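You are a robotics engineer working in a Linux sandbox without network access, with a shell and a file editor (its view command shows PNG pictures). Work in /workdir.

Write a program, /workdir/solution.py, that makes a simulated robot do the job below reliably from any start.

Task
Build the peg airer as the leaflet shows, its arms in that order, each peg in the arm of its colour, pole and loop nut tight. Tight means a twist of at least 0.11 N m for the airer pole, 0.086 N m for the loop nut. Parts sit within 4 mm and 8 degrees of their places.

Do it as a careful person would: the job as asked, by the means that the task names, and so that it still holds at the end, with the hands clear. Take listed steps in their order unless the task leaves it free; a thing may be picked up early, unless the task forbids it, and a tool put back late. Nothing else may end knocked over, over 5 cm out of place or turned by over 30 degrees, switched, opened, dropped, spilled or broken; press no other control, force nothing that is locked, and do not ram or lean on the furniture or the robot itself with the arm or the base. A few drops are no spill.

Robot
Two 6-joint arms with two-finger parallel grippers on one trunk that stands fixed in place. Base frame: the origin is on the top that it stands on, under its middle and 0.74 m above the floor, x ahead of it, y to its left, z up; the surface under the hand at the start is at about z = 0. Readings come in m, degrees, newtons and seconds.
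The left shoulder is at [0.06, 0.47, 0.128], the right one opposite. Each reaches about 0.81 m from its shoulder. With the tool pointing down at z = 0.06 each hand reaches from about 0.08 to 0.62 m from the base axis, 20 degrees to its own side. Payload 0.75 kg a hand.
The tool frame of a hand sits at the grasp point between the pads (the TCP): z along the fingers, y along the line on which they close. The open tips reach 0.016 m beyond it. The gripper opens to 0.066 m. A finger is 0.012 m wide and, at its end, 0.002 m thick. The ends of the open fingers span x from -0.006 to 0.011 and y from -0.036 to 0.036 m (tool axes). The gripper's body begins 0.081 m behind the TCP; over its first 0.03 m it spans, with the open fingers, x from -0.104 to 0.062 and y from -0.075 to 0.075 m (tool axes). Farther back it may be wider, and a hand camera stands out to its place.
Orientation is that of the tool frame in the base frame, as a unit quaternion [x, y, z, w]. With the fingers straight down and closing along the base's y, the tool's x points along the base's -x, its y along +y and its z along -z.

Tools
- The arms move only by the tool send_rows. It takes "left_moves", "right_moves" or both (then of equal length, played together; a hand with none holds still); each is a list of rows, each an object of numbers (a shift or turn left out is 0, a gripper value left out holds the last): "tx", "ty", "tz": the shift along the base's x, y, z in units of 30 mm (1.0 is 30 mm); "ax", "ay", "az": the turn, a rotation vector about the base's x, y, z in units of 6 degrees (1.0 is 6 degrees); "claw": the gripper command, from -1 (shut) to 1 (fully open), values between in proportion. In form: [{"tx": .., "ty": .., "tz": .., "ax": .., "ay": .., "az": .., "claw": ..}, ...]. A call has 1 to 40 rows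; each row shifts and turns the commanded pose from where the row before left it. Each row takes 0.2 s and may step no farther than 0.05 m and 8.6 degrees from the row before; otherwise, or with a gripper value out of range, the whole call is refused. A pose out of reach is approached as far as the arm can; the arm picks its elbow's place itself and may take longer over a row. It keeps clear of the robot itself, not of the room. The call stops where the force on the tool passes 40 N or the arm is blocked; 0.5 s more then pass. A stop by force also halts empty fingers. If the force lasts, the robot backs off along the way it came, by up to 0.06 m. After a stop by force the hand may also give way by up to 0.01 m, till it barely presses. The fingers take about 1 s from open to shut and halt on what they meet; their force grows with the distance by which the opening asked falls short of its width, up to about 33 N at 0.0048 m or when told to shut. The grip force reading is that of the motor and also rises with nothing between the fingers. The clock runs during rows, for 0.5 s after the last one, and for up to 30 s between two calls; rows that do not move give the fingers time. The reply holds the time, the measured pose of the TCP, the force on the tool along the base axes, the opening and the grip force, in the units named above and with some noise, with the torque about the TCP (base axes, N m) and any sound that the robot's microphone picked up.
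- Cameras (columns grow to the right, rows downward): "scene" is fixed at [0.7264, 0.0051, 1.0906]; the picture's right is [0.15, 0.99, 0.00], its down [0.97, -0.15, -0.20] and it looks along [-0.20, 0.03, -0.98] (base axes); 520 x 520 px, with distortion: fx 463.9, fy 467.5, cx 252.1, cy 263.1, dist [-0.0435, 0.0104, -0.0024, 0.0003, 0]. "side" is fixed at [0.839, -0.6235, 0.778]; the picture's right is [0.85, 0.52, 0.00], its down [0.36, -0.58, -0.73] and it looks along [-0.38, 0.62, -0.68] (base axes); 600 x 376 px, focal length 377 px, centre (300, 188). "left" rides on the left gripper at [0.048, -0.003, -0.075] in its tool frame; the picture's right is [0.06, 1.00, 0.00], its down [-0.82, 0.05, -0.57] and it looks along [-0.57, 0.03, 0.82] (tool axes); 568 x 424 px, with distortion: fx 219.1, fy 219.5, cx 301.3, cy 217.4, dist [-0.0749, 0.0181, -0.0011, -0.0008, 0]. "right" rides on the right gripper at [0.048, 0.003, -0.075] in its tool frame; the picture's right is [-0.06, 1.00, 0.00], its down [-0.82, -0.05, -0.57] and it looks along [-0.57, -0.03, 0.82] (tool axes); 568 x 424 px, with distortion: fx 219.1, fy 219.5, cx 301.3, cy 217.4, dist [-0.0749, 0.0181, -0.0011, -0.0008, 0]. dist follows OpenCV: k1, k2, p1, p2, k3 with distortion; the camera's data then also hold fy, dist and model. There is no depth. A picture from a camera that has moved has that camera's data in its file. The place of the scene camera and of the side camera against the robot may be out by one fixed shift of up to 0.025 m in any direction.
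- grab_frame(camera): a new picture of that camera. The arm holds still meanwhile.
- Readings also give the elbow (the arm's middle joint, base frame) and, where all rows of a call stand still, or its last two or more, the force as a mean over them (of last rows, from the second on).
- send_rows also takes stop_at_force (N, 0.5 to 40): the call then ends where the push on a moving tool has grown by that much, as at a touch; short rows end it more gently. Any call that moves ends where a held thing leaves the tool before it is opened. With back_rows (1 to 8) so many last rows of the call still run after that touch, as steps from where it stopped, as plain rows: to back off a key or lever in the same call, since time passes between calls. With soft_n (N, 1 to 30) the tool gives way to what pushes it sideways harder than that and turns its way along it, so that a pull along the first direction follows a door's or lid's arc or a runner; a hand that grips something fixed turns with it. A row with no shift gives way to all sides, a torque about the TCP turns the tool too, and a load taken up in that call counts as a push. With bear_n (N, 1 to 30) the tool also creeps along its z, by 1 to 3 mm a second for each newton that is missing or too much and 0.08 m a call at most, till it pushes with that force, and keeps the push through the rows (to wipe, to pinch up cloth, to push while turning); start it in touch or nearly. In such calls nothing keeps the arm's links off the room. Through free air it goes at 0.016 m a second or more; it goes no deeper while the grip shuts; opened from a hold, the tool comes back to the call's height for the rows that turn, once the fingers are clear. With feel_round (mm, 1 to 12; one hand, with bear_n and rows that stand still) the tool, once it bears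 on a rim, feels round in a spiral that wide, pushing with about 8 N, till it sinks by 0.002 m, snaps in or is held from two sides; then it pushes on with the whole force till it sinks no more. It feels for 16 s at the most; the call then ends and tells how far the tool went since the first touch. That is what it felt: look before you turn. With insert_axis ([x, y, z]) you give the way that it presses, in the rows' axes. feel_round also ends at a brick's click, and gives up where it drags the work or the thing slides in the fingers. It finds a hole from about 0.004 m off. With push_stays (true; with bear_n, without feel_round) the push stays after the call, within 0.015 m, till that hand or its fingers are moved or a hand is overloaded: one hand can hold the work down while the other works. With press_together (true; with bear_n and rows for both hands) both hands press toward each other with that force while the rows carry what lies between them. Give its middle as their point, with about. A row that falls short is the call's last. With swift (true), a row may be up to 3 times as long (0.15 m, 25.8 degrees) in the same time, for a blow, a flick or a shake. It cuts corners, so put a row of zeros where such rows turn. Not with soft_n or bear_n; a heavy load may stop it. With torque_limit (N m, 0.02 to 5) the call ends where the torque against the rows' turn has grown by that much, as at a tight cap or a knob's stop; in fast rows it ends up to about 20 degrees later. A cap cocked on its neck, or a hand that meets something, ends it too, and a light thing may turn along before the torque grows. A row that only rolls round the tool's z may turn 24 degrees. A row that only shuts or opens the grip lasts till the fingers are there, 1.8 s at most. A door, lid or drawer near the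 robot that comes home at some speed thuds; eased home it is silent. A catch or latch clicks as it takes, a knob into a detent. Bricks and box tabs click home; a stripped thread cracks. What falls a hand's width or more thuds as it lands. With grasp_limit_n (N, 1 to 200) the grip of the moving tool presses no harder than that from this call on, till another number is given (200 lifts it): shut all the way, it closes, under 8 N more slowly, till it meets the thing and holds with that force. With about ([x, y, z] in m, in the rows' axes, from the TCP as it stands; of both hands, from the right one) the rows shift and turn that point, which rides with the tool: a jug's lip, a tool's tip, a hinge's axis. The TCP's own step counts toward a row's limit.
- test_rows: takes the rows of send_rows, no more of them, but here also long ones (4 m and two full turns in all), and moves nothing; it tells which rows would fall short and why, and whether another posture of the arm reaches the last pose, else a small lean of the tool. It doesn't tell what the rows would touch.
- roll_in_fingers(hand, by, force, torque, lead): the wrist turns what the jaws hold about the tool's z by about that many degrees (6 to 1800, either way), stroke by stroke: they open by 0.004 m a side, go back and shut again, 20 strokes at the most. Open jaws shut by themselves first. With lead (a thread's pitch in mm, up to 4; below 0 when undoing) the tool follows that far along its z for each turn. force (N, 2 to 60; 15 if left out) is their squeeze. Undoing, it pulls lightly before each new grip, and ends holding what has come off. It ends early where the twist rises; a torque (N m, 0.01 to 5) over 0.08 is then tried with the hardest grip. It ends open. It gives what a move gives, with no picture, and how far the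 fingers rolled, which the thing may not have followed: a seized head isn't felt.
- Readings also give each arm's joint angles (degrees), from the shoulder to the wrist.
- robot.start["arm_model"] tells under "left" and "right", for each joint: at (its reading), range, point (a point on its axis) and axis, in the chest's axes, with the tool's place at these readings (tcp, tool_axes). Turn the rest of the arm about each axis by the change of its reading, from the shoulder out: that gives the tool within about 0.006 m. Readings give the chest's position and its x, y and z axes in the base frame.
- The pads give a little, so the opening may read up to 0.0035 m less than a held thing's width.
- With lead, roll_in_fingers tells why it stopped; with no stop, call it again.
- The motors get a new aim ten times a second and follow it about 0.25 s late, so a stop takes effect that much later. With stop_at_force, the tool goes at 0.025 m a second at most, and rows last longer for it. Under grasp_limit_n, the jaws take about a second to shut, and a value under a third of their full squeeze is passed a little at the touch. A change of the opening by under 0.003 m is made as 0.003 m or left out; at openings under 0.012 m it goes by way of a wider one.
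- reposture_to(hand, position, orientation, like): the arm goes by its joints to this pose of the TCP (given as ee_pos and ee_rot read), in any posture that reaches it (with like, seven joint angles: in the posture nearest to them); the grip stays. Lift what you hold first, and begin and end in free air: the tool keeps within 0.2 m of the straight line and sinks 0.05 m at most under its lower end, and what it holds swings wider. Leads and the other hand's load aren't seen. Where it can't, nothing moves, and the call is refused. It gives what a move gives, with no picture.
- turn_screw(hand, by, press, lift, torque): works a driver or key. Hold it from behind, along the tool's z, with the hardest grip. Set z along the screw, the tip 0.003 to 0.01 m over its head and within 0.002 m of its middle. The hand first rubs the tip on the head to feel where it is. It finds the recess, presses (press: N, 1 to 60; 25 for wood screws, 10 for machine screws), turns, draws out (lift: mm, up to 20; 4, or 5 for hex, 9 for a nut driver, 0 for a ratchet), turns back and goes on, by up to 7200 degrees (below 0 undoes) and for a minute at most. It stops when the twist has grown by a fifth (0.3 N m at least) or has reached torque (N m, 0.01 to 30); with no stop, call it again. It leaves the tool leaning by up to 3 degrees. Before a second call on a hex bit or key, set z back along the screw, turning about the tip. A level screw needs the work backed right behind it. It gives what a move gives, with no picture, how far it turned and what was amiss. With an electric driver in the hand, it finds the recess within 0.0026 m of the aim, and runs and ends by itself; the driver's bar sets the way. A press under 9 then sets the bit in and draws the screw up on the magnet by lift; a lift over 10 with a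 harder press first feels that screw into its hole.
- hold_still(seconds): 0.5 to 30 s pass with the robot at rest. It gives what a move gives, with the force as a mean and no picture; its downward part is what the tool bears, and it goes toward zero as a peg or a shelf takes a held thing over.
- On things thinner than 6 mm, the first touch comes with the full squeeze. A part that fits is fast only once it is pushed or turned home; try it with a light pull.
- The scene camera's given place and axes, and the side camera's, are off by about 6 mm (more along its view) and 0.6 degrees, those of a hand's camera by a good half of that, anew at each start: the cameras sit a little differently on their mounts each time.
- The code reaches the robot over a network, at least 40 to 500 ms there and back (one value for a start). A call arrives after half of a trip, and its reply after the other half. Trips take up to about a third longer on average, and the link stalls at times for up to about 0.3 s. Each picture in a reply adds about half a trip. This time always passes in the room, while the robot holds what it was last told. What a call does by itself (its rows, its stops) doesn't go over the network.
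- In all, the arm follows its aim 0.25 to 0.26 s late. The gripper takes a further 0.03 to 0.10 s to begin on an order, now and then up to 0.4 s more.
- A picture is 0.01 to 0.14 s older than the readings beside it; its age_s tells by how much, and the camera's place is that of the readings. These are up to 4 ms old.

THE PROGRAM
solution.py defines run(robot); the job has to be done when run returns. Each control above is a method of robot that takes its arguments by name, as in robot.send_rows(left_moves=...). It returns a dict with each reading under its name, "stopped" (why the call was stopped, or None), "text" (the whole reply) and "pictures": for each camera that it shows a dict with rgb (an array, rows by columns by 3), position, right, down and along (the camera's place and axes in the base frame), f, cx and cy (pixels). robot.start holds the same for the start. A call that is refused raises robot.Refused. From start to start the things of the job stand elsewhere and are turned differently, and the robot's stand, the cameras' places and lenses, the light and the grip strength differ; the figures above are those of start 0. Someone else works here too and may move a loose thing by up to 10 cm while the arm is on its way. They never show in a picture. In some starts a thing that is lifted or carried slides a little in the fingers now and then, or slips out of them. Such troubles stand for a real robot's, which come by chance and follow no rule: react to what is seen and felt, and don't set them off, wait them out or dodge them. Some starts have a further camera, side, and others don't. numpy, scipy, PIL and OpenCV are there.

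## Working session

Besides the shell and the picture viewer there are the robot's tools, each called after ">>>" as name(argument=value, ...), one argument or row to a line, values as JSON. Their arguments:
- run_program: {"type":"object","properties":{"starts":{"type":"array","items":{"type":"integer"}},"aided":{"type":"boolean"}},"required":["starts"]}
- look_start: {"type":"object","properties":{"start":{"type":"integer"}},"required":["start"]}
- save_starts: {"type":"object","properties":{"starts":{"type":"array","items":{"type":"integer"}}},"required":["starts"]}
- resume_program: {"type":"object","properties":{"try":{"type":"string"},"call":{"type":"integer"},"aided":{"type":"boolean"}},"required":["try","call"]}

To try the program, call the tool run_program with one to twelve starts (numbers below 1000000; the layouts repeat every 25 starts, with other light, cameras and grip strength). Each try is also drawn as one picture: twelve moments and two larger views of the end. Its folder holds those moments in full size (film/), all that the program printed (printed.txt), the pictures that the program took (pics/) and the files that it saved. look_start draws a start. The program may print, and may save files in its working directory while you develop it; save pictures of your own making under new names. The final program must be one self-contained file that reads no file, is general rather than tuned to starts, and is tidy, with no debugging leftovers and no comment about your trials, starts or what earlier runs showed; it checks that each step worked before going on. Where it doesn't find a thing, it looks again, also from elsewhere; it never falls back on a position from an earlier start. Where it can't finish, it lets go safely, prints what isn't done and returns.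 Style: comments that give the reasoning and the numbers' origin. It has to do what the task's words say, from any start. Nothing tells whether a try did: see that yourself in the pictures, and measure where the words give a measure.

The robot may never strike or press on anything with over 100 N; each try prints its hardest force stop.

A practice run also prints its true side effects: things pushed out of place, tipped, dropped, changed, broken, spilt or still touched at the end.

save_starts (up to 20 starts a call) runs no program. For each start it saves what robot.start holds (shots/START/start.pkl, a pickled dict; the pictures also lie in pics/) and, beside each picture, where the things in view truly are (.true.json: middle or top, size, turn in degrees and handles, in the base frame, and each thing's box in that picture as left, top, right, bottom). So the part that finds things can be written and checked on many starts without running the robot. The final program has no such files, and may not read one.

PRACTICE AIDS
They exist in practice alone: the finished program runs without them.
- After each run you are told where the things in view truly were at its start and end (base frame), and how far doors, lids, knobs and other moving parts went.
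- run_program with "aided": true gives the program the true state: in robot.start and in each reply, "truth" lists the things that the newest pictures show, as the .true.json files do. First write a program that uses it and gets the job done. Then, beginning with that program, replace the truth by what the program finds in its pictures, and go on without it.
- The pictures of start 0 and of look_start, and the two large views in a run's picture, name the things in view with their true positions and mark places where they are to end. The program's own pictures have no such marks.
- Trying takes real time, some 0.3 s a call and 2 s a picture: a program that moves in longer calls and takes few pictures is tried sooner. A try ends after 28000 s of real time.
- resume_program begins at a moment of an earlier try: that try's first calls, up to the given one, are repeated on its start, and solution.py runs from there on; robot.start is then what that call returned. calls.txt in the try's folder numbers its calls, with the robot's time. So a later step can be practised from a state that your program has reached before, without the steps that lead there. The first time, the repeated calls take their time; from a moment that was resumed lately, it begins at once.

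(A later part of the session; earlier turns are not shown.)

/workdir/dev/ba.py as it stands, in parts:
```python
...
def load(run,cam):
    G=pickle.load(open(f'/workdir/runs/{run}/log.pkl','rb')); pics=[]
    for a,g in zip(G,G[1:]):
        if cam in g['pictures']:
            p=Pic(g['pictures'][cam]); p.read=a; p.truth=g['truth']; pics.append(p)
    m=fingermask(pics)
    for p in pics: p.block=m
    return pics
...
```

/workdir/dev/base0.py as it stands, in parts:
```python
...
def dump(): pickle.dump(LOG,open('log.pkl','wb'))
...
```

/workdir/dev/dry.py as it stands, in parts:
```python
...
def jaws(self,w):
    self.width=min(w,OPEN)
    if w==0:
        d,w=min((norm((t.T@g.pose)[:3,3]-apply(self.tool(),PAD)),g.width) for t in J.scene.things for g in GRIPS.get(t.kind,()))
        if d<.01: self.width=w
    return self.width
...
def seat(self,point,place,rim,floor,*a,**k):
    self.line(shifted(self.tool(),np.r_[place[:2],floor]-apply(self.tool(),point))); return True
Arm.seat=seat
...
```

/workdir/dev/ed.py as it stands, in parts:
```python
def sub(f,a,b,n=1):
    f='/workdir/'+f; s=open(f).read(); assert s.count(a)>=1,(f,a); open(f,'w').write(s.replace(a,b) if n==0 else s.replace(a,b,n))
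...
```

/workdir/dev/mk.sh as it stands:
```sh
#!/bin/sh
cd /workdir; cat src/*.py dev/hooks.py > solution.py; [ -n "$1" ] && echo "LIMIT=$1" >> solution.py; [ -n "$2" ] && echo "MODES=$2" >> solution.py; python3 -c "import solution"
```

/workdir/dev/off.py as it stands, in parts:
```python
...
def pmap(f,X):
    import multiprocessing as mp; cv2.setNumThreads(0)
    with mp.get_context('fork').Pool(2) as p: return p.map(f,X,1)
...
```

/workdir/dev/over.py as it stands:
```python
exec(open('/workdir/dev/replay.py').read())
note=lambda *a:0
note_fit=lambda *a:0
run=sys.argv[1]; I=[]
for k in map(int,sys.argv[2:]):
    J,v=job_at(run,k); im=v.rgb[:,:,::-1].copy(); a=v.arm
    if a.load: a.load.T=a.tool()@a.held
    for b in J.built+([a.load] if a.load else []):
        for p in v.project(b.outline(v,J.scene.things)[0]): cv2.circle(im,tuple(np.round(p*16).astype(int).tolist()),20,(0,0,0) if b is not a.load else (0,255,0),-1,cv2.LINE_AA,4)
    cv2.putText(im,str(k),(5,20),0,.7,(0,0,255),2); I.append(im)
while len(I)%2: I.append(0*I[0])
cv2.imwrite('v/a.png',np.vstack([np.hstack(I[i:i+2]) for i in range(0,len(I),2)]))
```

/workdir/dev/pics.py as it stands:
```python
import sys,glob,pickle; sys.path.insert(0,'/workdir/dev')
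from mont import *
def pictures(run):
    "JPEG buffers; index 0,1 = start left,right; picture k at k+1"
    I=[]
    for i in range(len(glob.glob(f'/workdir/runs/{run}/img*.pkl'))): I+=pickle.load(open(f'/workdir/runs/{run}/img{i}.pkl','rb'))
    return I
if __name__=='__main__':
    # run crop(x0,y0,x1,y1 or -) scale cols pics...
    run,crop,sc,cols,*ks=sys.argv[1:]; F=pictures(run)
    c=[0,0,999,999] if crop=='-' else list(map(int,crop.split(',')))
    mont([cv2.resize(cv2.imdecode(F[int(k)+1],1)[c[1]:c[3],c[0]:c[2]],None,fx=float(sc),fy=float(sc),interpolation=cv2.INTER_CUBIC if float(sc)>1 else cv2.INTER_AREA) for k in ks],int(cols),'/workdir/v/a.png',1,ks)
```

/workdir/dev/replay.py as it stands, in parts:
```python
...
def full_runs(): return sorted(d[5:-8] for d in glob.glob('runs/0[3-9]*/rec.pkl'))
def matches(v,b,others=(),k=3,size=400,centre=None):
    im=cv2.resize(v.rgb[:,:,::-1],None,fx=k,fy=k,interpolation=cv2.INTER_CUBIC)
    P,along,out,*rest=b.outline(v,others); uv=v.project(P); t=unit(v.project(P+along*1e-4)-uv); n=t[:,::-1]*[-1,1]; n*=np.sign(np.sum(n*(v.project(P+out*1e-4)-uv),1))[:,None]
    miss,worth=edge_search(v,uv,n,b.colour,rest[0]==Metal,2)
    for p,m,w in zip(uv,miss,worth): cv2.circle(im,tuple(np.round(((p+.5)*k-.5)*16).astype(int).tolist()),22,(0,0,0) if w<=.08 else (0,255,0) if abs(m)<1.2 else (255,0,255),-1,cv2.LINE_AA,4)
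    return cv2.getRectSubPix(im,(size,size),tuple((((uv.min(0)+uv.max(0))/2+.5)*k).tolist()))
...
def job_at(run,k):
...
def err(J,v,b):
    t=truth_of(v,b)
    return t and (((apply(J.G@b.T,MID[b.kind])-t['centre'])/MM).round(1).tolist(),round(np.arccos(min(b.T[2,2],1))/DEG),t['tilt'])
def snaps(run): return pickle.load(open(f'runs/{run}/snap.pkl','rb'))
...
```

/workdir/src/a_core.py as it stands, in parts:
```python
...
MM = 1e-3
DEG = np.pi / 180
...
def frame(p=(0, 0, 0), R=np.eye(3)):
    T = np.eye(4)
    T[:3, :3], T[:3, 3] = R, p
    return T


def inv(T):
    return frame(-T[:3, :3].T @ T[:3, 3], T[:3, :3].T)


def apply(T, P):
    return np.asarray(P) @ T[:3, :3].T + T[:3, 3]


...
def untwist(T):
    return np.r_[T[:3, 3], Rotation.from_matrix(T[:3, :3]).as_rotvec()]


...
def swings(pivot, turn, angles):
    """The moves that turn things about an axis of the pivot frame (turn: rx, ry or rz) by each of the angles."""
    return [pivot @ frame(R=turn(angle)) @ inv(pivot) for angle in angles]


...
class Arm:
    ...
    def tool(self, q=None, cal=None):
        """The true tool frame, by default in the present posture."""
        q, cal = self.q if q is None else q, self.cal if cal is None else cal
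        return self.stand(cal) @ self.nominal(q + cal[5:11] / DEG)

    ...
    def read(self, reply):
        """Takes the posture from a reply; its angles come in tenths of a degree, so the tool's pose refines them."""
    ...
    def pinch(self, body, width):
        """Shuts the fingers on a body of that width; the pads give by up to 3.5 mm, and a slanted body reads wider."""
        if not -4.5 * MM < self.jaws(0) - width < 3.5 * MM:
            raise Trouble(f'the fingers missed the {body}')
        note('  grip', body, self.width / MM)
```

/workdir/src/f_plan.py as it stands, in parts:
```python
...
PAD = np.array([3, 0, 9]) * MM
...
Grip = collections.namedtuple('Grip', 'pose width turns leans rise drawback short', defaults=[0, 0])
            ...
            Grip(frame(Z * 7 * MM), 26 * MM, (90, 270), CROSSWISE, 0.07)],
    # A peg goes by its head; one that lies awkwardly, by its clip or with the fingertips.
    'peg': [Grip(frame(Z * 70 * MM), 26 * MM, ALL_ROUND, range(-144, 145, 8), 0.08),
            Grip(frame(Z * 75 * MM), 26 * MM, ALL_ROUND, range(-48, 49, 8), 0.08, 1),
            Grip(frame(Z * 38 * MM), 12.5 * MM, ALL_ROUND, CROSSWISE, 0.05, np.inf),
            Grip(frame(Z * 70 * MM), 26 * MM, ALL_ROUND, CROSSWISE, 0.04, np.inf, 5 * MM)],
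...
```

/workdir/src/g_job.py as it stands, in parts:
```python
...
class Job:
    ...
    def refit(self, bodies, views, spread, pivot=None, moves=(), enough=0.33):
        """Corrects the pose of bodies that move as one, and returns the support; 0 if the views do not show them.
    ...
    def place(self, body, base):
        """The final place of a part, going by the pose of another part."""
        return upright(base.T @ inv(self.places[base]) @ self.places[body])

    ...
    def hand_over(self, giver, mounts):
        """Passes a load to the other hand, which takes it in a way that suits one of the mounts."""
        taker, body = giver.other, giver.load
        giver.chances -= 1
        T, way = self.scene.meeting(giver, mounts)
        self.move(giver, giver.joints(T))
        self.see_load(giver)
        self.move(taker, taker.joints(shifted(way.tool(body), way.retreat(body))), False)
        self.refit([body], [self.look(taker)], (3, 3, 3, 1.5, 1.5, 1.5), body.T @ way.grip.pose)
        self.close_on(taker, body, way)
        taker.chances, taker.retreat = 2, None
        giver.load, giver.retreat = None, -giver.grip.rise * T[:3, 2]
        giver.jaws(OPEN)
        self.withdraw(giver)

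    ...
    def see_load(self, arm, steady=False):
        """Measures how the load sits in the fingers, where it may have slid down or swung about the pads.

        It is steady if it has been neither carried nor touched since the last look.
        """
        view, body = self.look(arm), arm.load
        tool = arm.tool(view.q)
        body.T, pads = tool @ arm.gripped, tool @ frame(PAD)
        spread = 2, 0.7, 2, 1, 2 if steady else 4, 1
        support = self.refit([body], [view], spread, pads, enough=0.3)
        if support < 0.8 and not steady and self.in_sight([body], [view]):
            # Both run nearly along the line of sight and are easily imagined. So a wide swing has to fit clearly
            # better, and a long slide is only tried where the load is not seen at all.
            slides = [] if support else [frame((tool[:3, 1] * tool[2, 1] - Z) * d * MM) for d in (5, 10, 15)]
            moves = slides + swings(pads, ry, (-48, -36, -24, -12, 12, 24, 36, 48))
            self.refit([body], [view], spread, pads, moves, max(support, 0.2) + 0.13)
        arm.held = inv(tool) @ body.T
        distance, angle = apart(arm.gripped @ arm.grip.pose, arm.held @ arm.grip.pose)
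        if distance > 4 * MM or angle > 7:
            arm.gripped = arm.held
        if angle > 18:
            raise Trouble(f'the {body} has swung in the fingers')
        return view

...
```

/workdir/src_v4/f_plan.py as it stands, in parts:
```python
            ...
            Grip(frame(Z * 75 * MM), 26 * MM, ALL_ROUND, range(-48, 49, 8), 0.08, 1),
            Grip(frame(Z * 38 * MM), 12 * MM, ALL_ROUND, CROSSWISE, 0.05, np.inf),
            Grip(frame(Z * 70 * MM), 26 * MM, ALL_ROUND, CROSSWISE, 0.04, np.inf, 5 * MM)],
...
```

```bash
cd /workdir && cat > /tmp/t60.py <<'E'
exec(open('/workdir/dev/replay.py').read())
note=note_fit=lambda *a:0
I=[]
for run,k in (('051_start613',89),('051_start617',88),('051_start617',85)):
    J,v=job_at(run,k); a=v.arm; b=a.load; tool=a.tool(v.q); b.T=T0=tool@a.gripped; pads=tool@frame(PAD)
    row=[matches(v,b,J.scene.things,k=2.5,size=400)]
    s=J.refit([b],[v],(2,1,2,4,4,4),pads,swings(pads,rx,(-8,8))+swings(pads,rz,(-8,8)),enough=0)
    print(run,k,s,untwist(inv(pads)@b.T@inv(T0)@pads)/np.repeat([MM,DEG],3),err(J,v,b),v.width)
    row.append(matches(v,b,J.scene.things,k=2.5,size=400)); I.append(np.vstack(row))
cv2.imwrite('v/a.png',np.hstack(I))
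E
python3 /tmp/t60.py
```

```text
051_start613 89 0.609375 [ 0.4752 -0.2662  0.2677  0.0112 -1.7375  8.3074] ([0.5, -4.1, 1.1], 8, 6) 0.0253
051_start617 88 0.676056338028169 [ 1.4171 -0.1429 -0.8737 -0.5485 -1.187   8.4589] ([1.4, -2.7, -0.6], 7, 7) 0.0245
051_start617 85 0.7101449275362319 [-1.4411  0.3973 -0.7522 -0.1815  0.6984 -7.5509] ([0.3, -0.2, -2.0], 85, 85) 0.0247
```

View /workdir/v/a.png

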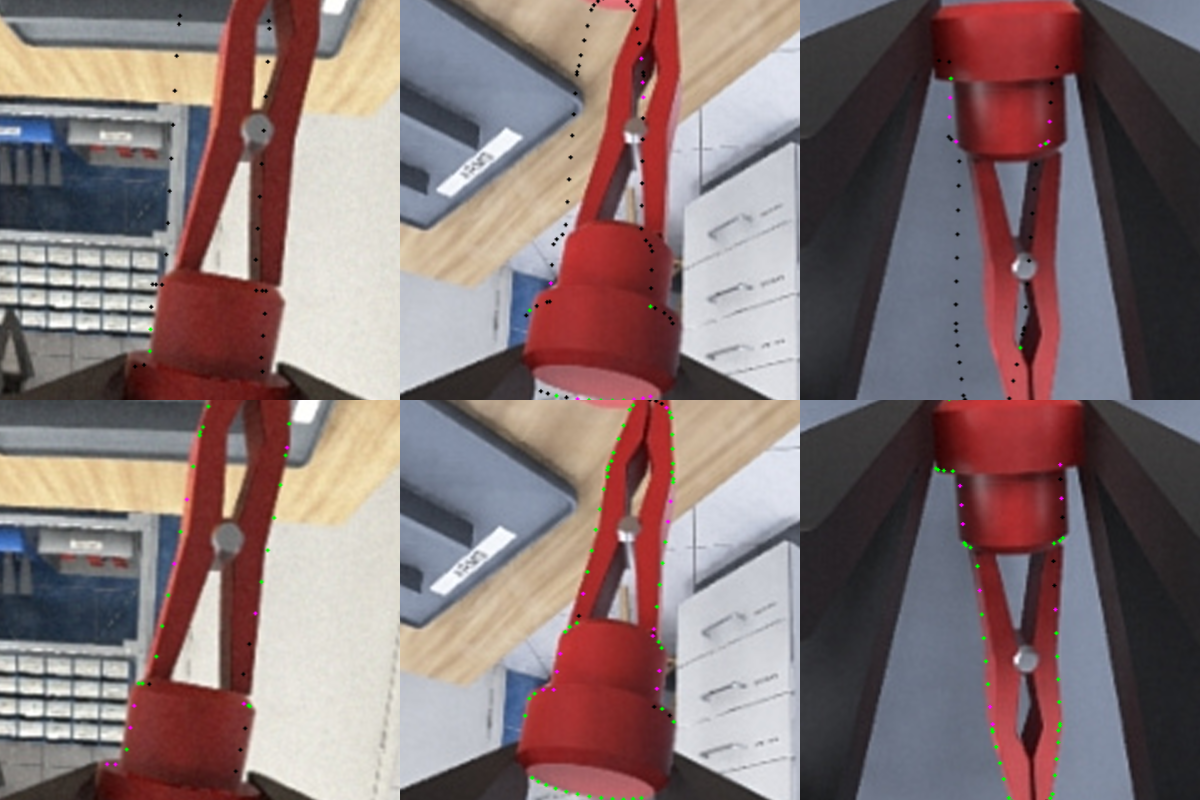

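```bash
cd /workdir && python3 - <<'E'
exec(open('/workdir/dev/ed.py').read())
sub(G,'''        spread = 2, 0.7, 2, 1, 2 if steady else 4, 1
        support = self.refit([body], [view], spread, pads, enough=0.3)
''','''        spread = 2, 0.7, 2, 1, 2 if steady else 4, 1
        # A peg's head is so thin that, held crosswise, it may sit askew between the pads.
        skews = swings(pads, rz, (-8, 8)) if body.kind == 'peg' and abs(arm.gripped[2, 2]) < 0.9 else ()
        support = self.refit([body], [view], spread, pads, skews, 0.3)
''')
E
cat > /tmp/t50.py <<'E'
exec(open('/workdir/dev/replay.py').read())
note=lambda *a:0
def note_fit(b,s,*a): SUP.append(round(float(s),2))
SUP=[]
def one(run):
    S=snaps(run); out=[]; n=0
    for k,s in enumerate(S,1):
        if s['by'][0]!='see_load': n=0; continue
        n+=1
        if 'peg' not in s['load']: continue
        J,v=job_at(run,k); a=v.arm; b=a.load; T0=a.tool(v.q)@a.gripped; b.T=T0; e0=err(J,v,b); SUP.clear(); pads=a.tool(v.q)@frame(PAD)
        try: J.see_load(a,True) if n==2 and s['by'][1] in('insert','line_up') else J.see_load(a)
        except Trouble: pass
        e=err(J,v,b); d=untwist(inv(pads)@b.T@inv(T0)@pads)/np.repeat([MM,DEG],3)
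        out.append((n,run[9:],k,str(b),max(SUP),d.round().astype(int).tolist(),e0,e))
    return out
O=sum(pmap(one,[r for r in full_runs() if r[:3] in ('050','051')]),[])
print(len(O))
for o in sorted(O):
    if o[4]<.5 or max(np.abs(o[5][3:]))>4: print(*o)
E
time python3 /tmp/t50.py
```

```text
448
1 600 127 yellow peg 0.47 [-5, 0, -4, 0, -2, 0] ([33.7, -8.8, -34.4], 1, 82) ([37.8, -9.1, -29.1], 2, 82)
1 613 89 red peg 0.6 [0, 0, 0, 0, -2, 8] ([-3.4, -2.9, 1.3], 1, 6) ([0.6, -4.3, 1.0], 8, 6)
1 617 85 red peg 0.72 [-1, 0, -1, 0, 1, -8] ([-3.6, 1.2, -1.6], 85, 85) ([0.2, -0.3, -1.8], 85, 85)
1 617 88 red peg 0.72 [1, 0, -1, 0, -1, 8] ([-2.0, -5.5, -0.3], 0, 7) ([1.2, -2.5, -0.5], 7, 7)
1 617 115 green peg 0.49 [-1, 0, -2, 0, -1, 0] ([-0.1, -1.3, -1.0], 85, 82) ([-0.3, -1.8, 1.1], 84, 82)
1 620 98 green peg 0.81 [0, 0, 0, 1, -11, 0] ([0.6, 0.3, -1.4], 0, 1) ([4.3, -4.8, -0.4], 11, 1)
2 600 128 yellow peg 0.49 [0, 0, 0, 0, 0, 0] ([36.8, -9.9, -29.6], 1, 83) ([37.4, -9.5, -29.4], 1, 83)
2 600 142 blue peg 0.33 [0, 0, 0, 0, 0, 0] ([-0.1, 1.3, 0.4], 0, 4) ([-0.3, 1.6, 0.8], 0, 4)
2 601 123 blue peg 0.21 [0, 0, 0, 0, 0, 0] ([-0.0, -0.4, -0.6], 1, 1) ([-0.0, -0.4, -0.6], 1, 1)
2 612 106 pink peg 0.41 [0, -1, 0, 1, 0, -1] ([-0.9, -0.3, 0.4], 2, 1) ([-1.7, -1.7, 0.1], 0, 1)
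2 613 90 red peg 0.14 [0, 0, 0, 0, 0, 0] ([-6.0, -20.4, -6.4], 1, 39) ([-6.0, -20.4, -6.4], 1, 39)
2 617 89 red peg 0.43 [1, 1, -1, -1, 1, 1] ([2.9, -10.6, -2.3], 4, 9) ([3.3, -7.6, -2.3], 3, 9)
2 620 94 yellow peg 0.48 [1, 0, -1, 0, 1, 0] ([-0.3, -2.6, 0.1], 2, 0) ([-0.2, -1.0, -0.4], 1, 0)
2 622 100 green peg 0.35 [0, 0, -1, 0, 0, 0] ([0.3, -0.0, -1.6], 1, 1) ([0.4, -0.5, -0.8], 1, 1)
3 600 96 yellow peg 0.85 [2, 0, 0, 0, -16, 0] ([4.0, -3.7, -1.0], 1, 9) ([10.5, -9.4, -0.9], 15, 9)
3 600 143 blue peg 0.39 [0, 0, 0, 0, 0, 0] ([1.4, 6.3, -2.2], 4, 19) ([1.5, 6.4, -2.1], 4, 19)
3 601 124 blue peg 0.36 [0, 0, 0, 0, -2, 0] ([-0.4, -0.5, 0.0], 1, 1) ([0.8, -0.4, -0.1], 2, 1)
3 613 91 red peg 0.66 [-1, 0, 0, 3, 43, 7] ([4.5, -22.4, -8.8], 0, 42) ([-0.0, -1.6, 0.8], 43, 42)
3 617 90 red peg 0.65 [0, 0, -1, -2, -28, 8] ([-11.4, 2.1, -7.2], 2, 29) ([6.0, -5.0, -2.6], 28, 29)
3 619 28 red peg 0.84 [0, 1, -2, 0, -38, 0] ([-10.6, -1.3, -2.0], 2, 18) ([7.3, 2.7, 5.7], 36, 18)
4 613 92 red peg 0.7 [0, 0, 0, 0, -2, 7] ([4.1, -2.3, 2.6], 85, 80) ([1.0, -0.8, 2.5], 84, 80)
4 617 91 red peg 0.45 [0, 0, 0, 0, 0, 0] ([4.8, 11.4, -10.7], 0, 17) ([4.7, 11.1, -10.5], 0, 17)
4 619 29 red peg 0.81 [0, 0, 1, 0, 22, 0] ([2.7, -9.9, -0.4], 0, 21) ([0.2, 0.5, 0.8], 22, 21)
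5 600 98 yellow peg 0.61 [2, 0, 0, 0, -16, 0] ([-3.9, 0.5, 0.6], 1, 9) ([-9.9, -6.4, 1.3], 16, 9)
5 617 92 red peg 0.49 [4, 0, 1, 0, 2, 0] ([8.0, 29.7, -25.4], 1, 56) ([7.3, 24.3, -25.8], 3, 56)
6 617 93 red peg 0.46 [-2, 0, -2, 0, -1, 0] ([3.3, 31.5, -41.4], 5, 83) ([3.7, 34.6, -40.1], 5, 83)
real	2m27.517s
user	4m48.741s
sys	0m1.373s
```

```bash
cd /workdir && grep -E " p(97|98|99|100) " runs/051_start620/log.txt | cut -c1-200; cat > /tmp/t60.py <<'E'
exec(open('/workdir/dev/replay.py').read())
I=[]
for run,k in (('051_start620',98),('051_start617',91)):
    J,v=job_at(run,k); a=v.arm; b=a.load; tool=a.tool(v.q); b.T=T0=tool@a.gripped; pads=tool@frame(PAD)
    row=[matches(v,b,J.scene.things,k=2.5,size=440)]
    J.see_load(a)
    row.append(matches(v,b,J.scene.things,k=2.5,size=440)); I.append(np.hstack(row))
cv2.imwrite('v/a.png',np.vstack(I))
E
python3 /tmp/t60.py
```

```text
1201 c731 p97 refit green peg 0.78  87 [ 0.95 0.87 -0.06 0.01 -0.02 0.02] | err [0.4, 0.4, -1.3] tilt 1/0
1207 c734 p97 settle 1 [-0.7 -0.2 1.4]
1208 c735 p97 grip green peg 24.4
1216 c739 p98 refit green peg 0.66  42 [-0.8 0.1 -1.2 0.3 1.2 -0.1] | err [0.3, 0.4, 0.0] tilt 2/1
1216 c739 p98 refit green peg 0.7 [25, 6, 8, 20, 19, 8, 6, 7, -5] 45 [ 0.2 0. 0.2 0.5 -3.4 -0.1] | err [0.3, 0.4, 0.0] tilt 2/1
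1216 c739 p98 refit green arm 0.8 [47, 16, 28, 24, -11] 74 [ 1.9 -2. 0.7 0. 0.1 0.5] | err [-0.4, 0.6, 0.7] tilt 0/0
1221 c742 p99 refit green peg 0.65  35 [-0.3 -0.1 -1.8 0.5 0.9 -0.1] | err [0.3, 0.7, 0.2] tilt 0/2
1221 c742 p99 refit green arm 0.62 [51, 26, 31, 37, 30] 118 [ 2.2 -1.5 0.8 0. 0.1 0.9] | err [-0.6, 0.9, 0.8] tilt 0/0
1224 c743 p99 settle 0 [0.09 0.29 0.58]
1232 c752 p99 seat 9 [2.8, -1.4, -4.6, -5.6, -9.5] [[0.4, -0.3, -9.5, 0.0]] floor -3.5
1232 c754 p100 refit green peg 0.72  42 [-1.2 -0.7 -1.2 1.5 -0.3 -0.4] | err [0.1, -2.2, -0.3] tilt 1/0
1232 c754 p100 refit green peg 0.74 [26, 6, 3, 7, 6, 14, 1, -9, -8] 42 [-0.25 -0.15 0.02 0.24 -0.16 -0.06] | err [0.1, -2.2, -0.3] tilt 1/0
1232 c754 p100 refit green arm 0.73 [24, 13, 14, 17, -2] 40 [ 1.6 -0.1 -0.1 0. 0.1 -0.3] | err [-1.6, 2.2, 1.8] tilt 0/1
1232 c754 p100 height [ 1.8 -3.4 4.6] True
  refit green peg 0.61  39 [-0.79  0.06 -1.27  0.12  1.73 -0.04]
  refit green peg 0.81 [22, 7, 9, 16, 22, 8, 4, 6, -4] 42 [  0.59  -0.14   1.1    0.63 -12.92  -0.12]
  refit red peg 0.45  62 [ 0.45  0.03 -0.19 -0.06 -0.31 -0.  ]
  refit red peg 0.45 [17, 0, -6, -6, -7, -1, 8, -4, -13] 62 [ 0.42 -0.03 -0.53 -0.06 -0.18 -0.01]
```

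View /workdir/v/a.png

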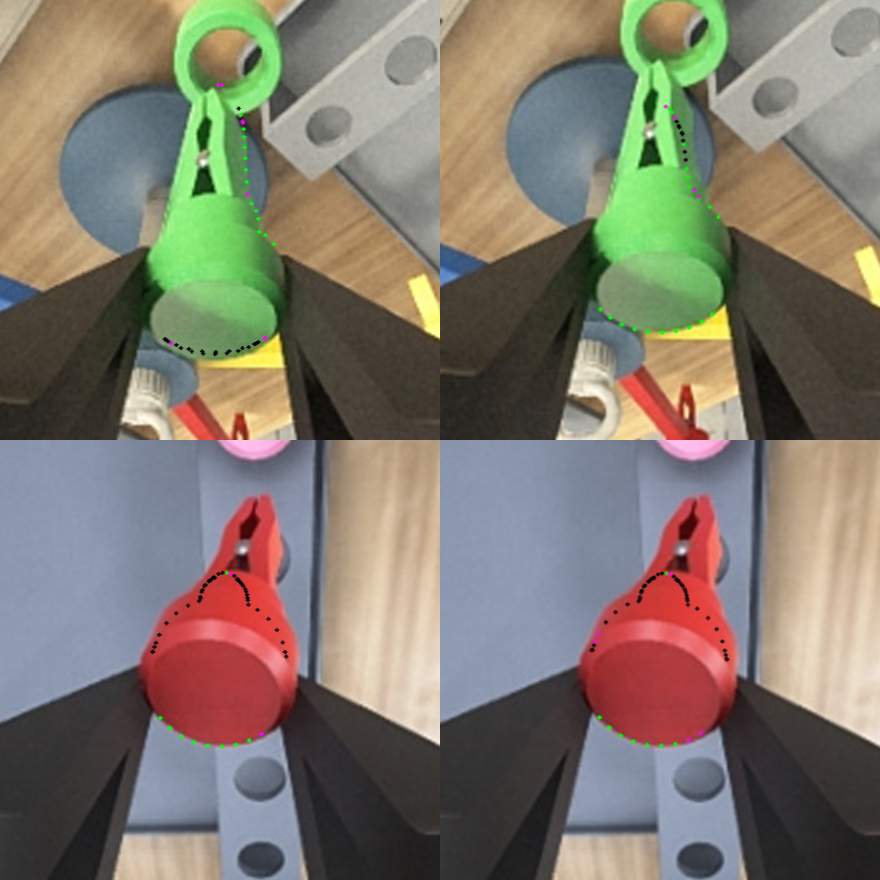

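```bash
cd /workdir && cat > /tmp/t50.py <<'E'
exec(open('/workdir/dev/replay.py').read())
note=lambda *a:0
def note_fit(b,s,*a): SUP.append(round(float(s),2))
SUP=[]
def one(run):
  out=[]
  try:
    S=snaps(run); n=0
    for k,s in enumerate(S,1):
        if s['by'][0]!='see_load': n=0; continue
        n+=1
        if n==2 and s['by'][1] in('insert','line_up'): continue
        J,v=job_at(run,k); a=v.arm; b=a.load; T0=a.tool(v.q)@a.gripped; b.T=T0; e0=err(J,v,b); SUP.clear(); pads=a.tool(v.q)@frame(PAD)
        try: J.see_load(a)
        except Trouble: pass
        e=err(J,v,b); d=untwist(inv(pads)@b.T@inv(T0)@pads)/np.repeat([MM,DEG],3)
        out.append((list(SUP),n,run,k,str(b),d.round().astype(int).tolist(),e0 and e0[1:],e and e[1]))
  except Exception as e: print(run,repr(e)[:80])
  return out
O=sum(pmap(one,[r for r in full_runs() if r[:3] in ('048','049','050','051')]),[])
pickle.dump(O,open('/tmp/loads.pkl','wb'))
print(len(O))
for o in sorted(O,key=first):
    if abs(o[5][4])>6 or o[6] and abs(o[6][0]-o[6][1])>7: print(*o)
E
time python3 /tmp/t50.py
```

```text
1177
[0.27, 0.61] 5 050_start600 98 yellow peg [2, 0, 0, 0, -16, 0] (1, 9) 16
[0.28, 0.76] 3 051_start619 92 blue arm [-1, 0, 1, 0, 22, 0] (1, 21) 21
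[0.32, 0.66] 3 051_start613 91 red peg [-1, 0, 0, 3, 43, 7] (0, 42) 43
[0.39, 0.39] 3 050_start600 143 blue peg [0, 0, 0, 0, 0, 0] (4, 19) 4
[0.39, 0.4] 1 049_start418 105 pink arm [0, 0, -1, 0, 1, 0] (96, 84) 97
[0.4, 0.65] 3 051_start617 90 red peg [0, 0, -1, -2, -28, 8] (2, 29) 28
[0.42, 0.59] 3 051_start623 81 pink arm [-1, 0, 0, 0, 11, 0] (6, 2) 6
[0.42, 0.84] 3 051_start619 28 red peg [0, 1, -2, 0, -38, 0] (2, 18) 36
[0.44, 0.47] 1 050_start600 127 yellow peg [-5, 0, -4, 0, -2, 0] (1, 82) 2
[0.45, 0.45] 4 051_start617 91 red peg [0, 0, 0, 0, 0, 0] (0, 17) 0
[0.46, 0.46] 6 051_start617 93 red peg [-2, 0, -2, 0, -1, 0] (5, 83) 5
[0.49, 0.4] 5 051_start617 92 red peg [4, 0, 1, 0, 2, 0] (1, 56) 3
[0.49, 0.55] 6 050_start610 56 yellow arm [1, 0, 0, 0, -2, -1] (1, 10) 1
[0.51, 0.61] 1 049_start418 101 pink arm [0, 0, 0, 0, 2, 0] (111, 69) 111
[0.51, 0.61] 6 050_start600 99 yellow peg [2, 0, 2, 0, 2, 0] (0, 46) 2
[0.51, 0.66] 3 051_start619 79 green arm [0, 0, -1, 0, 8, 0] (1, 6) 7
[0.52, 0.53] 3 050_start610 53 yellow arm [1, -1, 0, 0, -2, 0] (0, 11) 2
[0.52, 0.59] 3 050_start600 129 yellow peg [0, 0, -1, 1, 4, 0] (2, 98) 6
[0.53, 0.51] 7 050_start600 100 yellow peg [2, 0, 1, 0, 1, 0] (3, 83) 2
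[0.54, 0.83] 7 050_start610 57 yellow arm [1, 0, -2, 0, -9, 0] (9, 2) 0
[0.58, 0.74] 4 050_start600 97 yellow peg [1, 0, 0, 0, -1, 0] (2, 23) 0
[0.6, 0.47] 3 050_start610 62 yellow arm [-1, 0, 0, 0, 1, 0] (0, 9) 1
[0.61, 0.81] 1 051_start620 98 green peg [0, 0, 0, 1, -11, 0] (0, 1) 11
[0.66, 0.85] 3 050_start600 96 yellow peg [2, 0, 0, 0, -16, 0] (1, 9) 15
[0.67, 0.81] 4 051_start619 29 red peg [0, 0, 1, 0, 22, 0] (0, 21) 22
real	4m44.844s
user	9m16.939s
sys	0m2.914s
```

```bash
cd /workdir && sed -n '/mount yellow peg/,/mount green peg/p' runs/051_start614/log.txt | cut -c1-190 | head -60; for f in runs/04[3-9]*/log.txt runs/05*/log.txt; do s=${f#*start}; s=${s%/*}; [ $((s%25)) = 14 ] && echo $f; done; cat src/e_find.py | sed -n 1,40p
```

```text
942 c633 p86 mount yellow peg
942 c633 p86 via yellow peg [540. 361.9 11. ] 0.09 12.24 120 0.01 0 False
977 c635 p87 refit yellow peg 0.79  87 [ 1.3 0.3 -0.1 -0.1 1.1 0.1] | err [0.3, -0.0, 2.4] tilt 88/83
981 c638 p87 settle 1 [-0.1 -0.8 -1.6]
982 c639 p87 TROUBLE the fingers missed the yellow peg
986 c642 p87 mount yellow peg
986 c642 p87 via yellow peg [540. 361.9 11. ] 0.09 14.92 120 0.01 0 False
1018 c645 p88 refit yellow peg 0.8  89 [-0.3 1.1 -0. 0.1 -1.6 0.7] | err [0.1, 0.1, 2.4] tilt 86/82
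1026 c651 p88 settle 4 [-1. -1. 0.5]
1027 c652 p88 TROUBLE the fingers missed the yellow peg
1031 c655 p88 mount yellow peg
1031 c655 p88 via yellow peg [540. 361.9 11. ] 0.09 17.99 120 0.01 0 False
1065 c658 p89 refit yellow peg 0.77  87 [ 0.2 -1.7 -0.1 0.1 -0. -1.3] | err [0.3, 0.4, 2.3] tilt 86/82
1068 c660 p89 settle 0 [-0.41 -0.29 -0.02]
1069 c661 p89 TROUBLE the fingers missed the yellow peg
1073 c664 p89 mount yellow peg
1073 c664 p89 via yellow peg [540. 361.9 11. ] 0.09 20.84 120 0.01 0 False
1107 c667 p90 refit yellow peg 0.8  87 [ 0.3 -0.28 -0.09 0.05 -0.37 -0.21] | err [0.6, 0.1, 2.2] tilt 86/82
1110 c669 p90 settle 0 [ 0.4 -0.5 1.9]
1111 c670 p90 TROUBLE the fingers missed the yellow peg
1115 c673 p90 mount yellow peg
1115 c673 p90 via yellow peg [540. 361.9 11. ] 0.09 16.92 136 0.03 0 False
1150 c676 p91 refit yellow peg 0.83  53 [-0.29 0.26 -0.14 0.06 -0.91 -0.63] | err [0.3, 0.7, 1.5] tilt 85/82
1156 c681 p91 settle 3 [ 0.08 -0.44 -0.47]
1157 c682 p91 grip yellow peg 24.5
1165 c686 p92 refit yellow peg 0.47  63 [-1.5 -0.2 -0.8 -0.7 -3.4 -0.7] | err [0.3, 1.0, 0.9] tilt 81/81
1165 c686 p92 refit yellow peg 0.53 [22, -4, -1, 5, 9, -2, -18, -16, -20] 63 [-1. 0.1 1.3 -0.3 -2.5 -0.4] | err [0.3, 1.0, 0.9] tilt 81/81
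1170 c690 p92 seat 3 [-983.6, -984.5] [[-0.1, -0.0, -984.5, 0.0]] floor -985.09
1174 c694 p92 direct yellow peg 5.37 48 (0.008, False) 1 False
1183 c697 p93 refit yellow peg 0.85  90 [ 0.2 -1.2 -0. 1.4 -0. 1.4] | err [0.5, 0.2, 1.1] tilt 83/83
1187 c700 p93 settle 1 [0.22 0.36 0.92]
1188 c701 p93 grip yellow peg 24.3
1199 c705 p94 refit yellow peg 0.68  64 [ 0.39 -0.01 0.39 0.04 0.92 -0.05] | err [0.6, -0.1, 0.5] tilt 1/1
1199 c705 p94 refit yellow peg 0.68 [33, 5, 9, 13, 20, 19, 3, 10, 5] 64 [-0.08 -0. 0.01 0. 0.53 -0. ] | err [0.6, -0.1, 0.5] tilt 1/1
1199 c705 p94 refit yellow arm 0.64 [37, 29, 30, 18, 3] 79 [ 0.7 -2.6 -0.1 -0.1 -0.1 -1.1] | err [2.0, 0.2, -0.2] tilt 0/0
1203 c708 p95 refit yellow peg 0.73  59 [ 3. 0.3 1.7 0.1 -0.6 -0.1] | err [0.6, -0.1, 0.1] tilt 2/1
1203 c708 p95 refit yellow arm 0.72 [67, 54, 61, 55, 45] 124 [ 0.8 -2.6 -0.4 -0. -0.1 -0.6] | err [2.5, -0.2, -0.6] tilt 0/0
1207 c710 p95 settle 1 [-0.3 -0.3 -1.9]
1211 c716 p95 seat 6 [-0.4, -2.8, -5.2] [[-0.1, -0.1, -5.7, 0.0]] floor -3.5
1212 c718 p96 refit yellow peg 0.67  55 [ 3. 0.1 1.9 0.2 -1. -0.2] | err [0.6, -0.3, 0.1] tilt 2/2
1212 c718 p96 refit yellow peg 0.66 [27, -8, 6, 7, 13, 9, 4, 3, -7] 54 [ 0.1 0.1 -0.01 0.09 -0.18 -0.09] | err [0.6, -0.3, 0.1] tilt 2/2
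1212 c718 p96 refit yellow arm 0.89  66 [ 0.4 0.2 -1.5 0. -0.1 1.5] | err [2.7, -0.9, -1.2] tilt 0/1
1212 c718 p96 height [ 0.1 -1.4 10.6] True
1219 c723 p97 votes 2 30.65 24.88
1219 c723 p97 refit airer 0.77 [116, 90] 198 [ 0.17 -0.19 0. 0. 0. -0.61] | err [1.2, -1.0, -0.1] tilt 0/0
1219 c723 p97 refit red arm 0.92  61 [ 0.1 -0.26 0.13 0.5 0.05 0.29] | err [1.6, -1.4, -0.3] tilt 1/0
1219 c723 p97 refit yellow arm 0.85  47 [ 0.3 -0.4 -0.9 -1.1 0.5 -1.4] | err [2.0, -1.5, -2.3] tilt 1/0
1219 c723 p97 refit pink arm 0.78 [22, 14, 17] 32 [ 0.05 -0.03 0.21 -0.39 0.12 0.04] | err [1.4, -0.9, 0.6] tilt 0/0
1219 c723 p97 refit red peg 0.94  75 [ 0.34 0.31 -0.86 0.81 0.14 0. ] | err [0.6, -2.9, -1.4] tilt 1/1
1219 c723 p97 refit yellow peg 0.91  50 [ 0.25 -0.34 0.21 0.54 0.75 -0. ] | err [0.4, -1.0, 0.6] tilt 1/2
1219 c723 p97 mount green peg
runs/044_start414/log.txt
runs/048_start539/log.txt
runs/051_start614/log.txt


# ---------------------------------------------------------------- finding things

CELL = 3 * MM
# How each thing can rest, as laid out and then as fallen (the pole also against the rack, a peg on top of it): its pose
# (a tray's floor is 4 mm up), the turns about the vertical that are worth trying, and how far it may tilt.
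RESTS = {
    'foot': [(frame(), [0], 0)],
    'pole': [(frame(Z * 4 * MM), [0], 0.3), (frame(Z * 13 * MM, ry(90)), range(0, 360, 8), 3),
             (frame(Z * 13 * MM, ry(55)), range(0, 360, 10), 8), (frame(Z * 9 * MM, ry(25)), range(0, 360, 20), 8)],
    'hub': [(frame(Z * 4 * MM), range(0, 72, 9), 0.3)],
    'disc': [(frame(Z * 4 * MM), [0], 0.3)],
    'nut': [(frame(Z * 4 * MM), range(0, 180, 20), 0.3), (frame(Z * 16 * MM, rx(100)), range(0, 360, 15), 8)],
    'arm': [(frame(Z * 6 * MM), range(0, 360, 6), 0.5), (frame(Z * MM, ry(7.5)), range(0, 360, 6), 4),
            (frame(Z * 9 * MM, ry(-4) @ rx(90)), range(0, 360, 6), 4),
            (frame(Z * 9 * MM, ry(-4) @ rx(-90)), range(0, 360, 6), 4),
            (frame(Z * 34 * MM, rx(180)), range(0, 360, 6), 4)],
    'peg': [(frame(Z * 2 * MM), [0], 0.5), (frame(Z * 8 * MM, ry(85)), range(0, 360, 15), 8),
            (frame(Z * 78 * MM, rx(180)), [0], 0.5), (frame(Z * 82 * MM, ry(85)), range(0, 360, 15), 8)],
    'parts tray': [(frame(), range(-90, 90, 5), 0), (frame(), range(90, 270, 5), 0)],
    'arm tray': [(frame(), range(-90, 90, 5), 0)],
}


def layers(body, views, others, ground):
    """A function of height: how much of the body's colour the views agree on, over each ground cell.

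    Only at a thing's true height do views from different places agree. The leaflet's drawings and known things of the
    same colour are masked out, and views from over 0.4 m away count for little.
    """
    images = []
    for view in views:
        clear = np.float32(view.clear)
        for other in others:
            if other is not body and (other.colour == body.colour or other.kind == 'leaflet'):
                C = apply(inv(view.T) @ other.T, other.points)
                C = C[C[:, 2] > 0.03]
                if len(C) > 2:
                    hull = cv2.convexHull(np.int32(view.pixels(C)))
```

```bash
cd /workdir && python3 - <<'E'
import pickle
R=pickle.load(open('runs/051_start614/rec.pkl','rb'))[1]
for c in (639,652,661,670,682):
    n,k,r=R[c-1]; print(c,k,r['left_gripper_width'],r['left_grasp_force'])
E
grep -h "grip .* peg" runs/0[345]*/log.txt | awk '$NF<22{print $NF}' | tr '\n' ' '; for r in 044_start414 048_start539; do sed -n '/mount yellow peg/,/mount green peg/p' runs/$r/log.txt | grep -E "via|direct|grip|TROUBLE" | cut -c1-150; done; python3 dev/over.py 051_start614 87 88
```

```text
639 {'left_moves': [{'claw': -1.0}]} 0.008 26.3
652 {'left_moves': [{'claw': -1.0}]} 0.008 26.3
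661 {'left_moves': [{'claw': -1.0}]} 0.0078 25.7
670 {'left_moves': [{'claw': -1.0}]} 0.008 26.3
682 {'left_moves': [{'claw': -1.0}]} 0.0245 26.3
13.7 15.2 13.9 13.5 13.4 15.6 13.3 13.6 13.1 15.6 1194 c705 p97 via yellow peg [540. 361.9 11. ] 0.09 13.33 128 0.03 0 False
1236 c712 p98 grip yellow peg 24.8
1256 c724 p99 direct yellow peg 5.26 48 (0.008, False) 1 False
1269 c730 p100 grip yellow peg 24.5
1054 c645 p86 via yellow peg [540. 361.9 11. ] 0.09 15.61 136 0.03 0 False
1106 c661 p87 grip yellow peg 24.8
1126 c674 p88 direct yellow peg 5.93 48 (0.008, False) 1 False
1142 c681 p89 grip yellow peg 24.4
```

View /workdir/v/a.png

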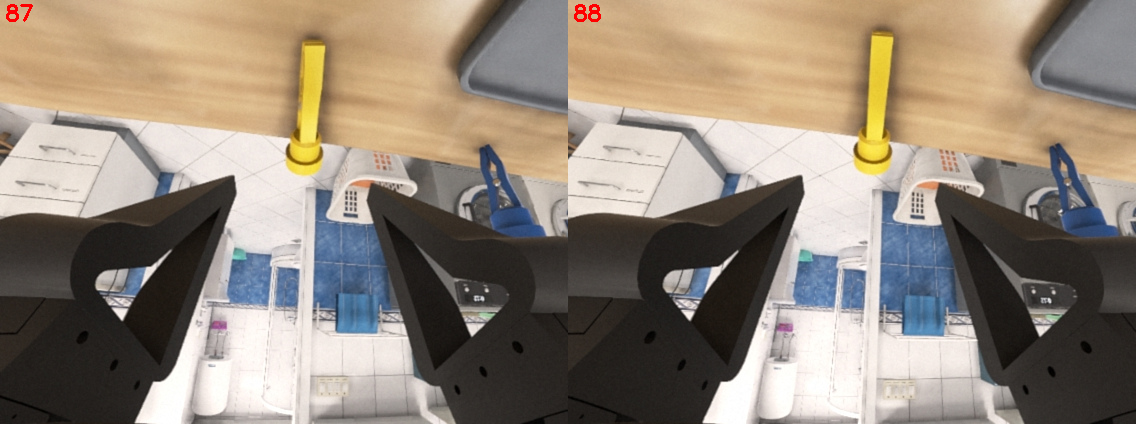

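```bash
cd /workdir && sed -n '/def read/,/def steer/p' src/a_core.py
```

```text
    def read(self, reply):
        """Takes the posture from a reply; its angles come in tenths of a degree, so the tool's pose refines them."""
        self.reply = reply
        s = self.sign
        # The third of the seven angles is fixed, and the left arm's rolls count the other way round.
        q = np.array(reply[self.name + '_joint angles'])[[0, 1, 3, 4, 5, 6]] * [s, 1, 1, s, 1, s]
        T, pivots, axes = self.chain(q)
        turn = Rotation.from_quat(reply[self.name + '_ee_rot']) * Rotation.from_matrix(T[:3, :3].T)
        # Least squares, each reading weighed by its rounding: 0.1 mm, 0.001 rad and 0.03 degrees.
        miss = np.r_[(reply[self.name + '_ee_pos'] - T[:3, 3]) / 1e-4, turn.as_rotvec() / 1e-3, np.zeros(6)]
        J = np.r_[np.cross(axes, T[:3, 3] - pivots).T * DEG / 1e-4, axes.T * DEG / 1e-3, np.eye(6) / 0.03]
        self.q = q + np.linalg.lstsq(J, miss, rcond=None)[0]
        self.width = reply[self.name + '_gripper_width']

    def send(self, rows):
        """Plays rows, 40 to a call, and raises Trouble where the arm is stopped or its load slips."""
        for i in range(0, len(rows), 40):
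            try:
                self.read(self.robot.send_rows(**{self.name + '_moves': rows[i:i + 40]}))
                text = self.reply['text']
                stopped = self.reply['stopped'] or 'now the measured' in text or 'out of reach' in text
            except self.robot.Refused:
                stopped = True
            if stopped:
                note('STOP', self.reply['stopped'], self.reply['text'].split('clock')[0])
                # A stop resets what is commanded, for both arms.
                for arm in self, self.other:
                    arm.read(self.reply)
                    arm.anchor()
            if self.has_slipped():
                body, self.load = self.load, None
                if self.jaws(0) > 3 * MM:
                    self.load = body
                    raise Trouble(f'the {body} slid down to a thinner part')
                body.T, body.strayed = frame(self.tool()[:3, 3] * [1, 1, 0]), True
                raise Trouble(f'the {body} left the fingers')
            if stopped:
                raise Trouble(f'the {self.name} arm was stopped')

    def has_slipped(self):
        """Whether the fingers have closed further on the load than the pads' give explains."""
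        return self.load and self.width < self.grip.width - 6 * MM

    def steer(self, aims, rest=0, most=8.4):
```

```bash
cd /workdir && python3 - <<'E'
exec(open('/workdir/dev/ed.py').read())
sub(F,"Grip(frame(Z * 38 * MM), 12.5 * MM,","Grip(frame(Z * 38 * MM), 12 * MM,")
sub(F,"by its clip or with the fingertips.","by its clip (9 by 16 mm) or with the fingertips.")
sub(A,"if not -4.5 * MM < self.jaws(0) - width < 3.5 * MM:","if not -5 * MM < self.jaws(0) - width < 4 * MM:")
E
time timeout 560 python3 dev/dry.py 2>&1 | cut -c1-150
```

```text
real	9m20.013s
user	0m0.263s
sys	0m0.032s
```

```bash
cd /workdir && pkill -f dry.py; time timeout 500 python3 dev/dry.py 113 119 101 102 2>&1 | cut -c1-250
```

```text
The white pole is screwed down with 0.30 N m.
The white nut is screwed down with 0.30 N m.
The white pole is screwed down with 0.30 N m.
The white nut is screwed down with 0.30 N m.
The white pole is screwed down with 0.30 N m.
The white nut is screwed down with 0.30 N m.
101 t79 FAIL the blue peg did not go in via 3 ['TROUBLE the green peg did not go in', 'TROUBLE the yellow peg did not go in', 'TROUBLE the blue peg did not go in']
102 t144 OK via 3 ['TROUBLE the green peg did not go in', 'TROUBLE the yellow peg did not go in', 'press red peg green peg [3.52 4.08 3.47 6.19] [35, 25]', 'press pink peg yellow peg [ inf 2.99  inf 3.27] [25, 25]', 'press blue peg yellow peg [5.27  
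113 t125 OK via 2 ['TROUBLE the pink peg did not go in', 'press red peg green peg [3.85 4.05 3.74 7.66] [45, 25]', 'press pink peg yellow peg [ inf 2.99  inf 3.28] [25, 25]', 'press blue peg yellow peg [5.28  inf 6.04 5.84] [35, 25]']
119 t55 OK via 2 ['TROUBLE the red peg did not go in', 'press blue peg red peg [5.2  4.53 5.15  inf] [35, 45]', 'press pink peg yellow peg [ inf 2.99  inf 5.66] [25, 25]', 'press pink peg green peg [ inf 7.13  inf 4.99] [25, 25]']
real	3m24.686s
user	6m32.474s
sys	0m6.027s
```

```bash
cd /workdir && python3 - <<'E'
exec(open('/workdir/dev/ed.py').read())
sub('dev/dry.py',"np.r_[place[:2],floor]-apply(self.tool(),point))); return True","np.r_[place[:2],floor or rim-.005]-apply(self.tool(),point))); return 'beyond' not in k")
E
timeout 300 python3 dev/dry.py 119 101 2>&1 | cut -c1-150 | grep -v screwed; sh dev/mk.sh 3200
```

```text
101 t82 OK via 3 ['press blue peg red peg [4.62 4.43 4.57  inf] [35, 45]', 'press pink peg yellow peg [ inf 2.99  inf 5.65] [25, 25]', 'press pink peg
119 t43 OK via 2 ['press blue peg red peg [5.2  4.51 5.15  inf] [35, 45]', 'press pink peg yellow peg [ inf 2.99  inf 5.66] [25, 25]', 'press pink peg
```

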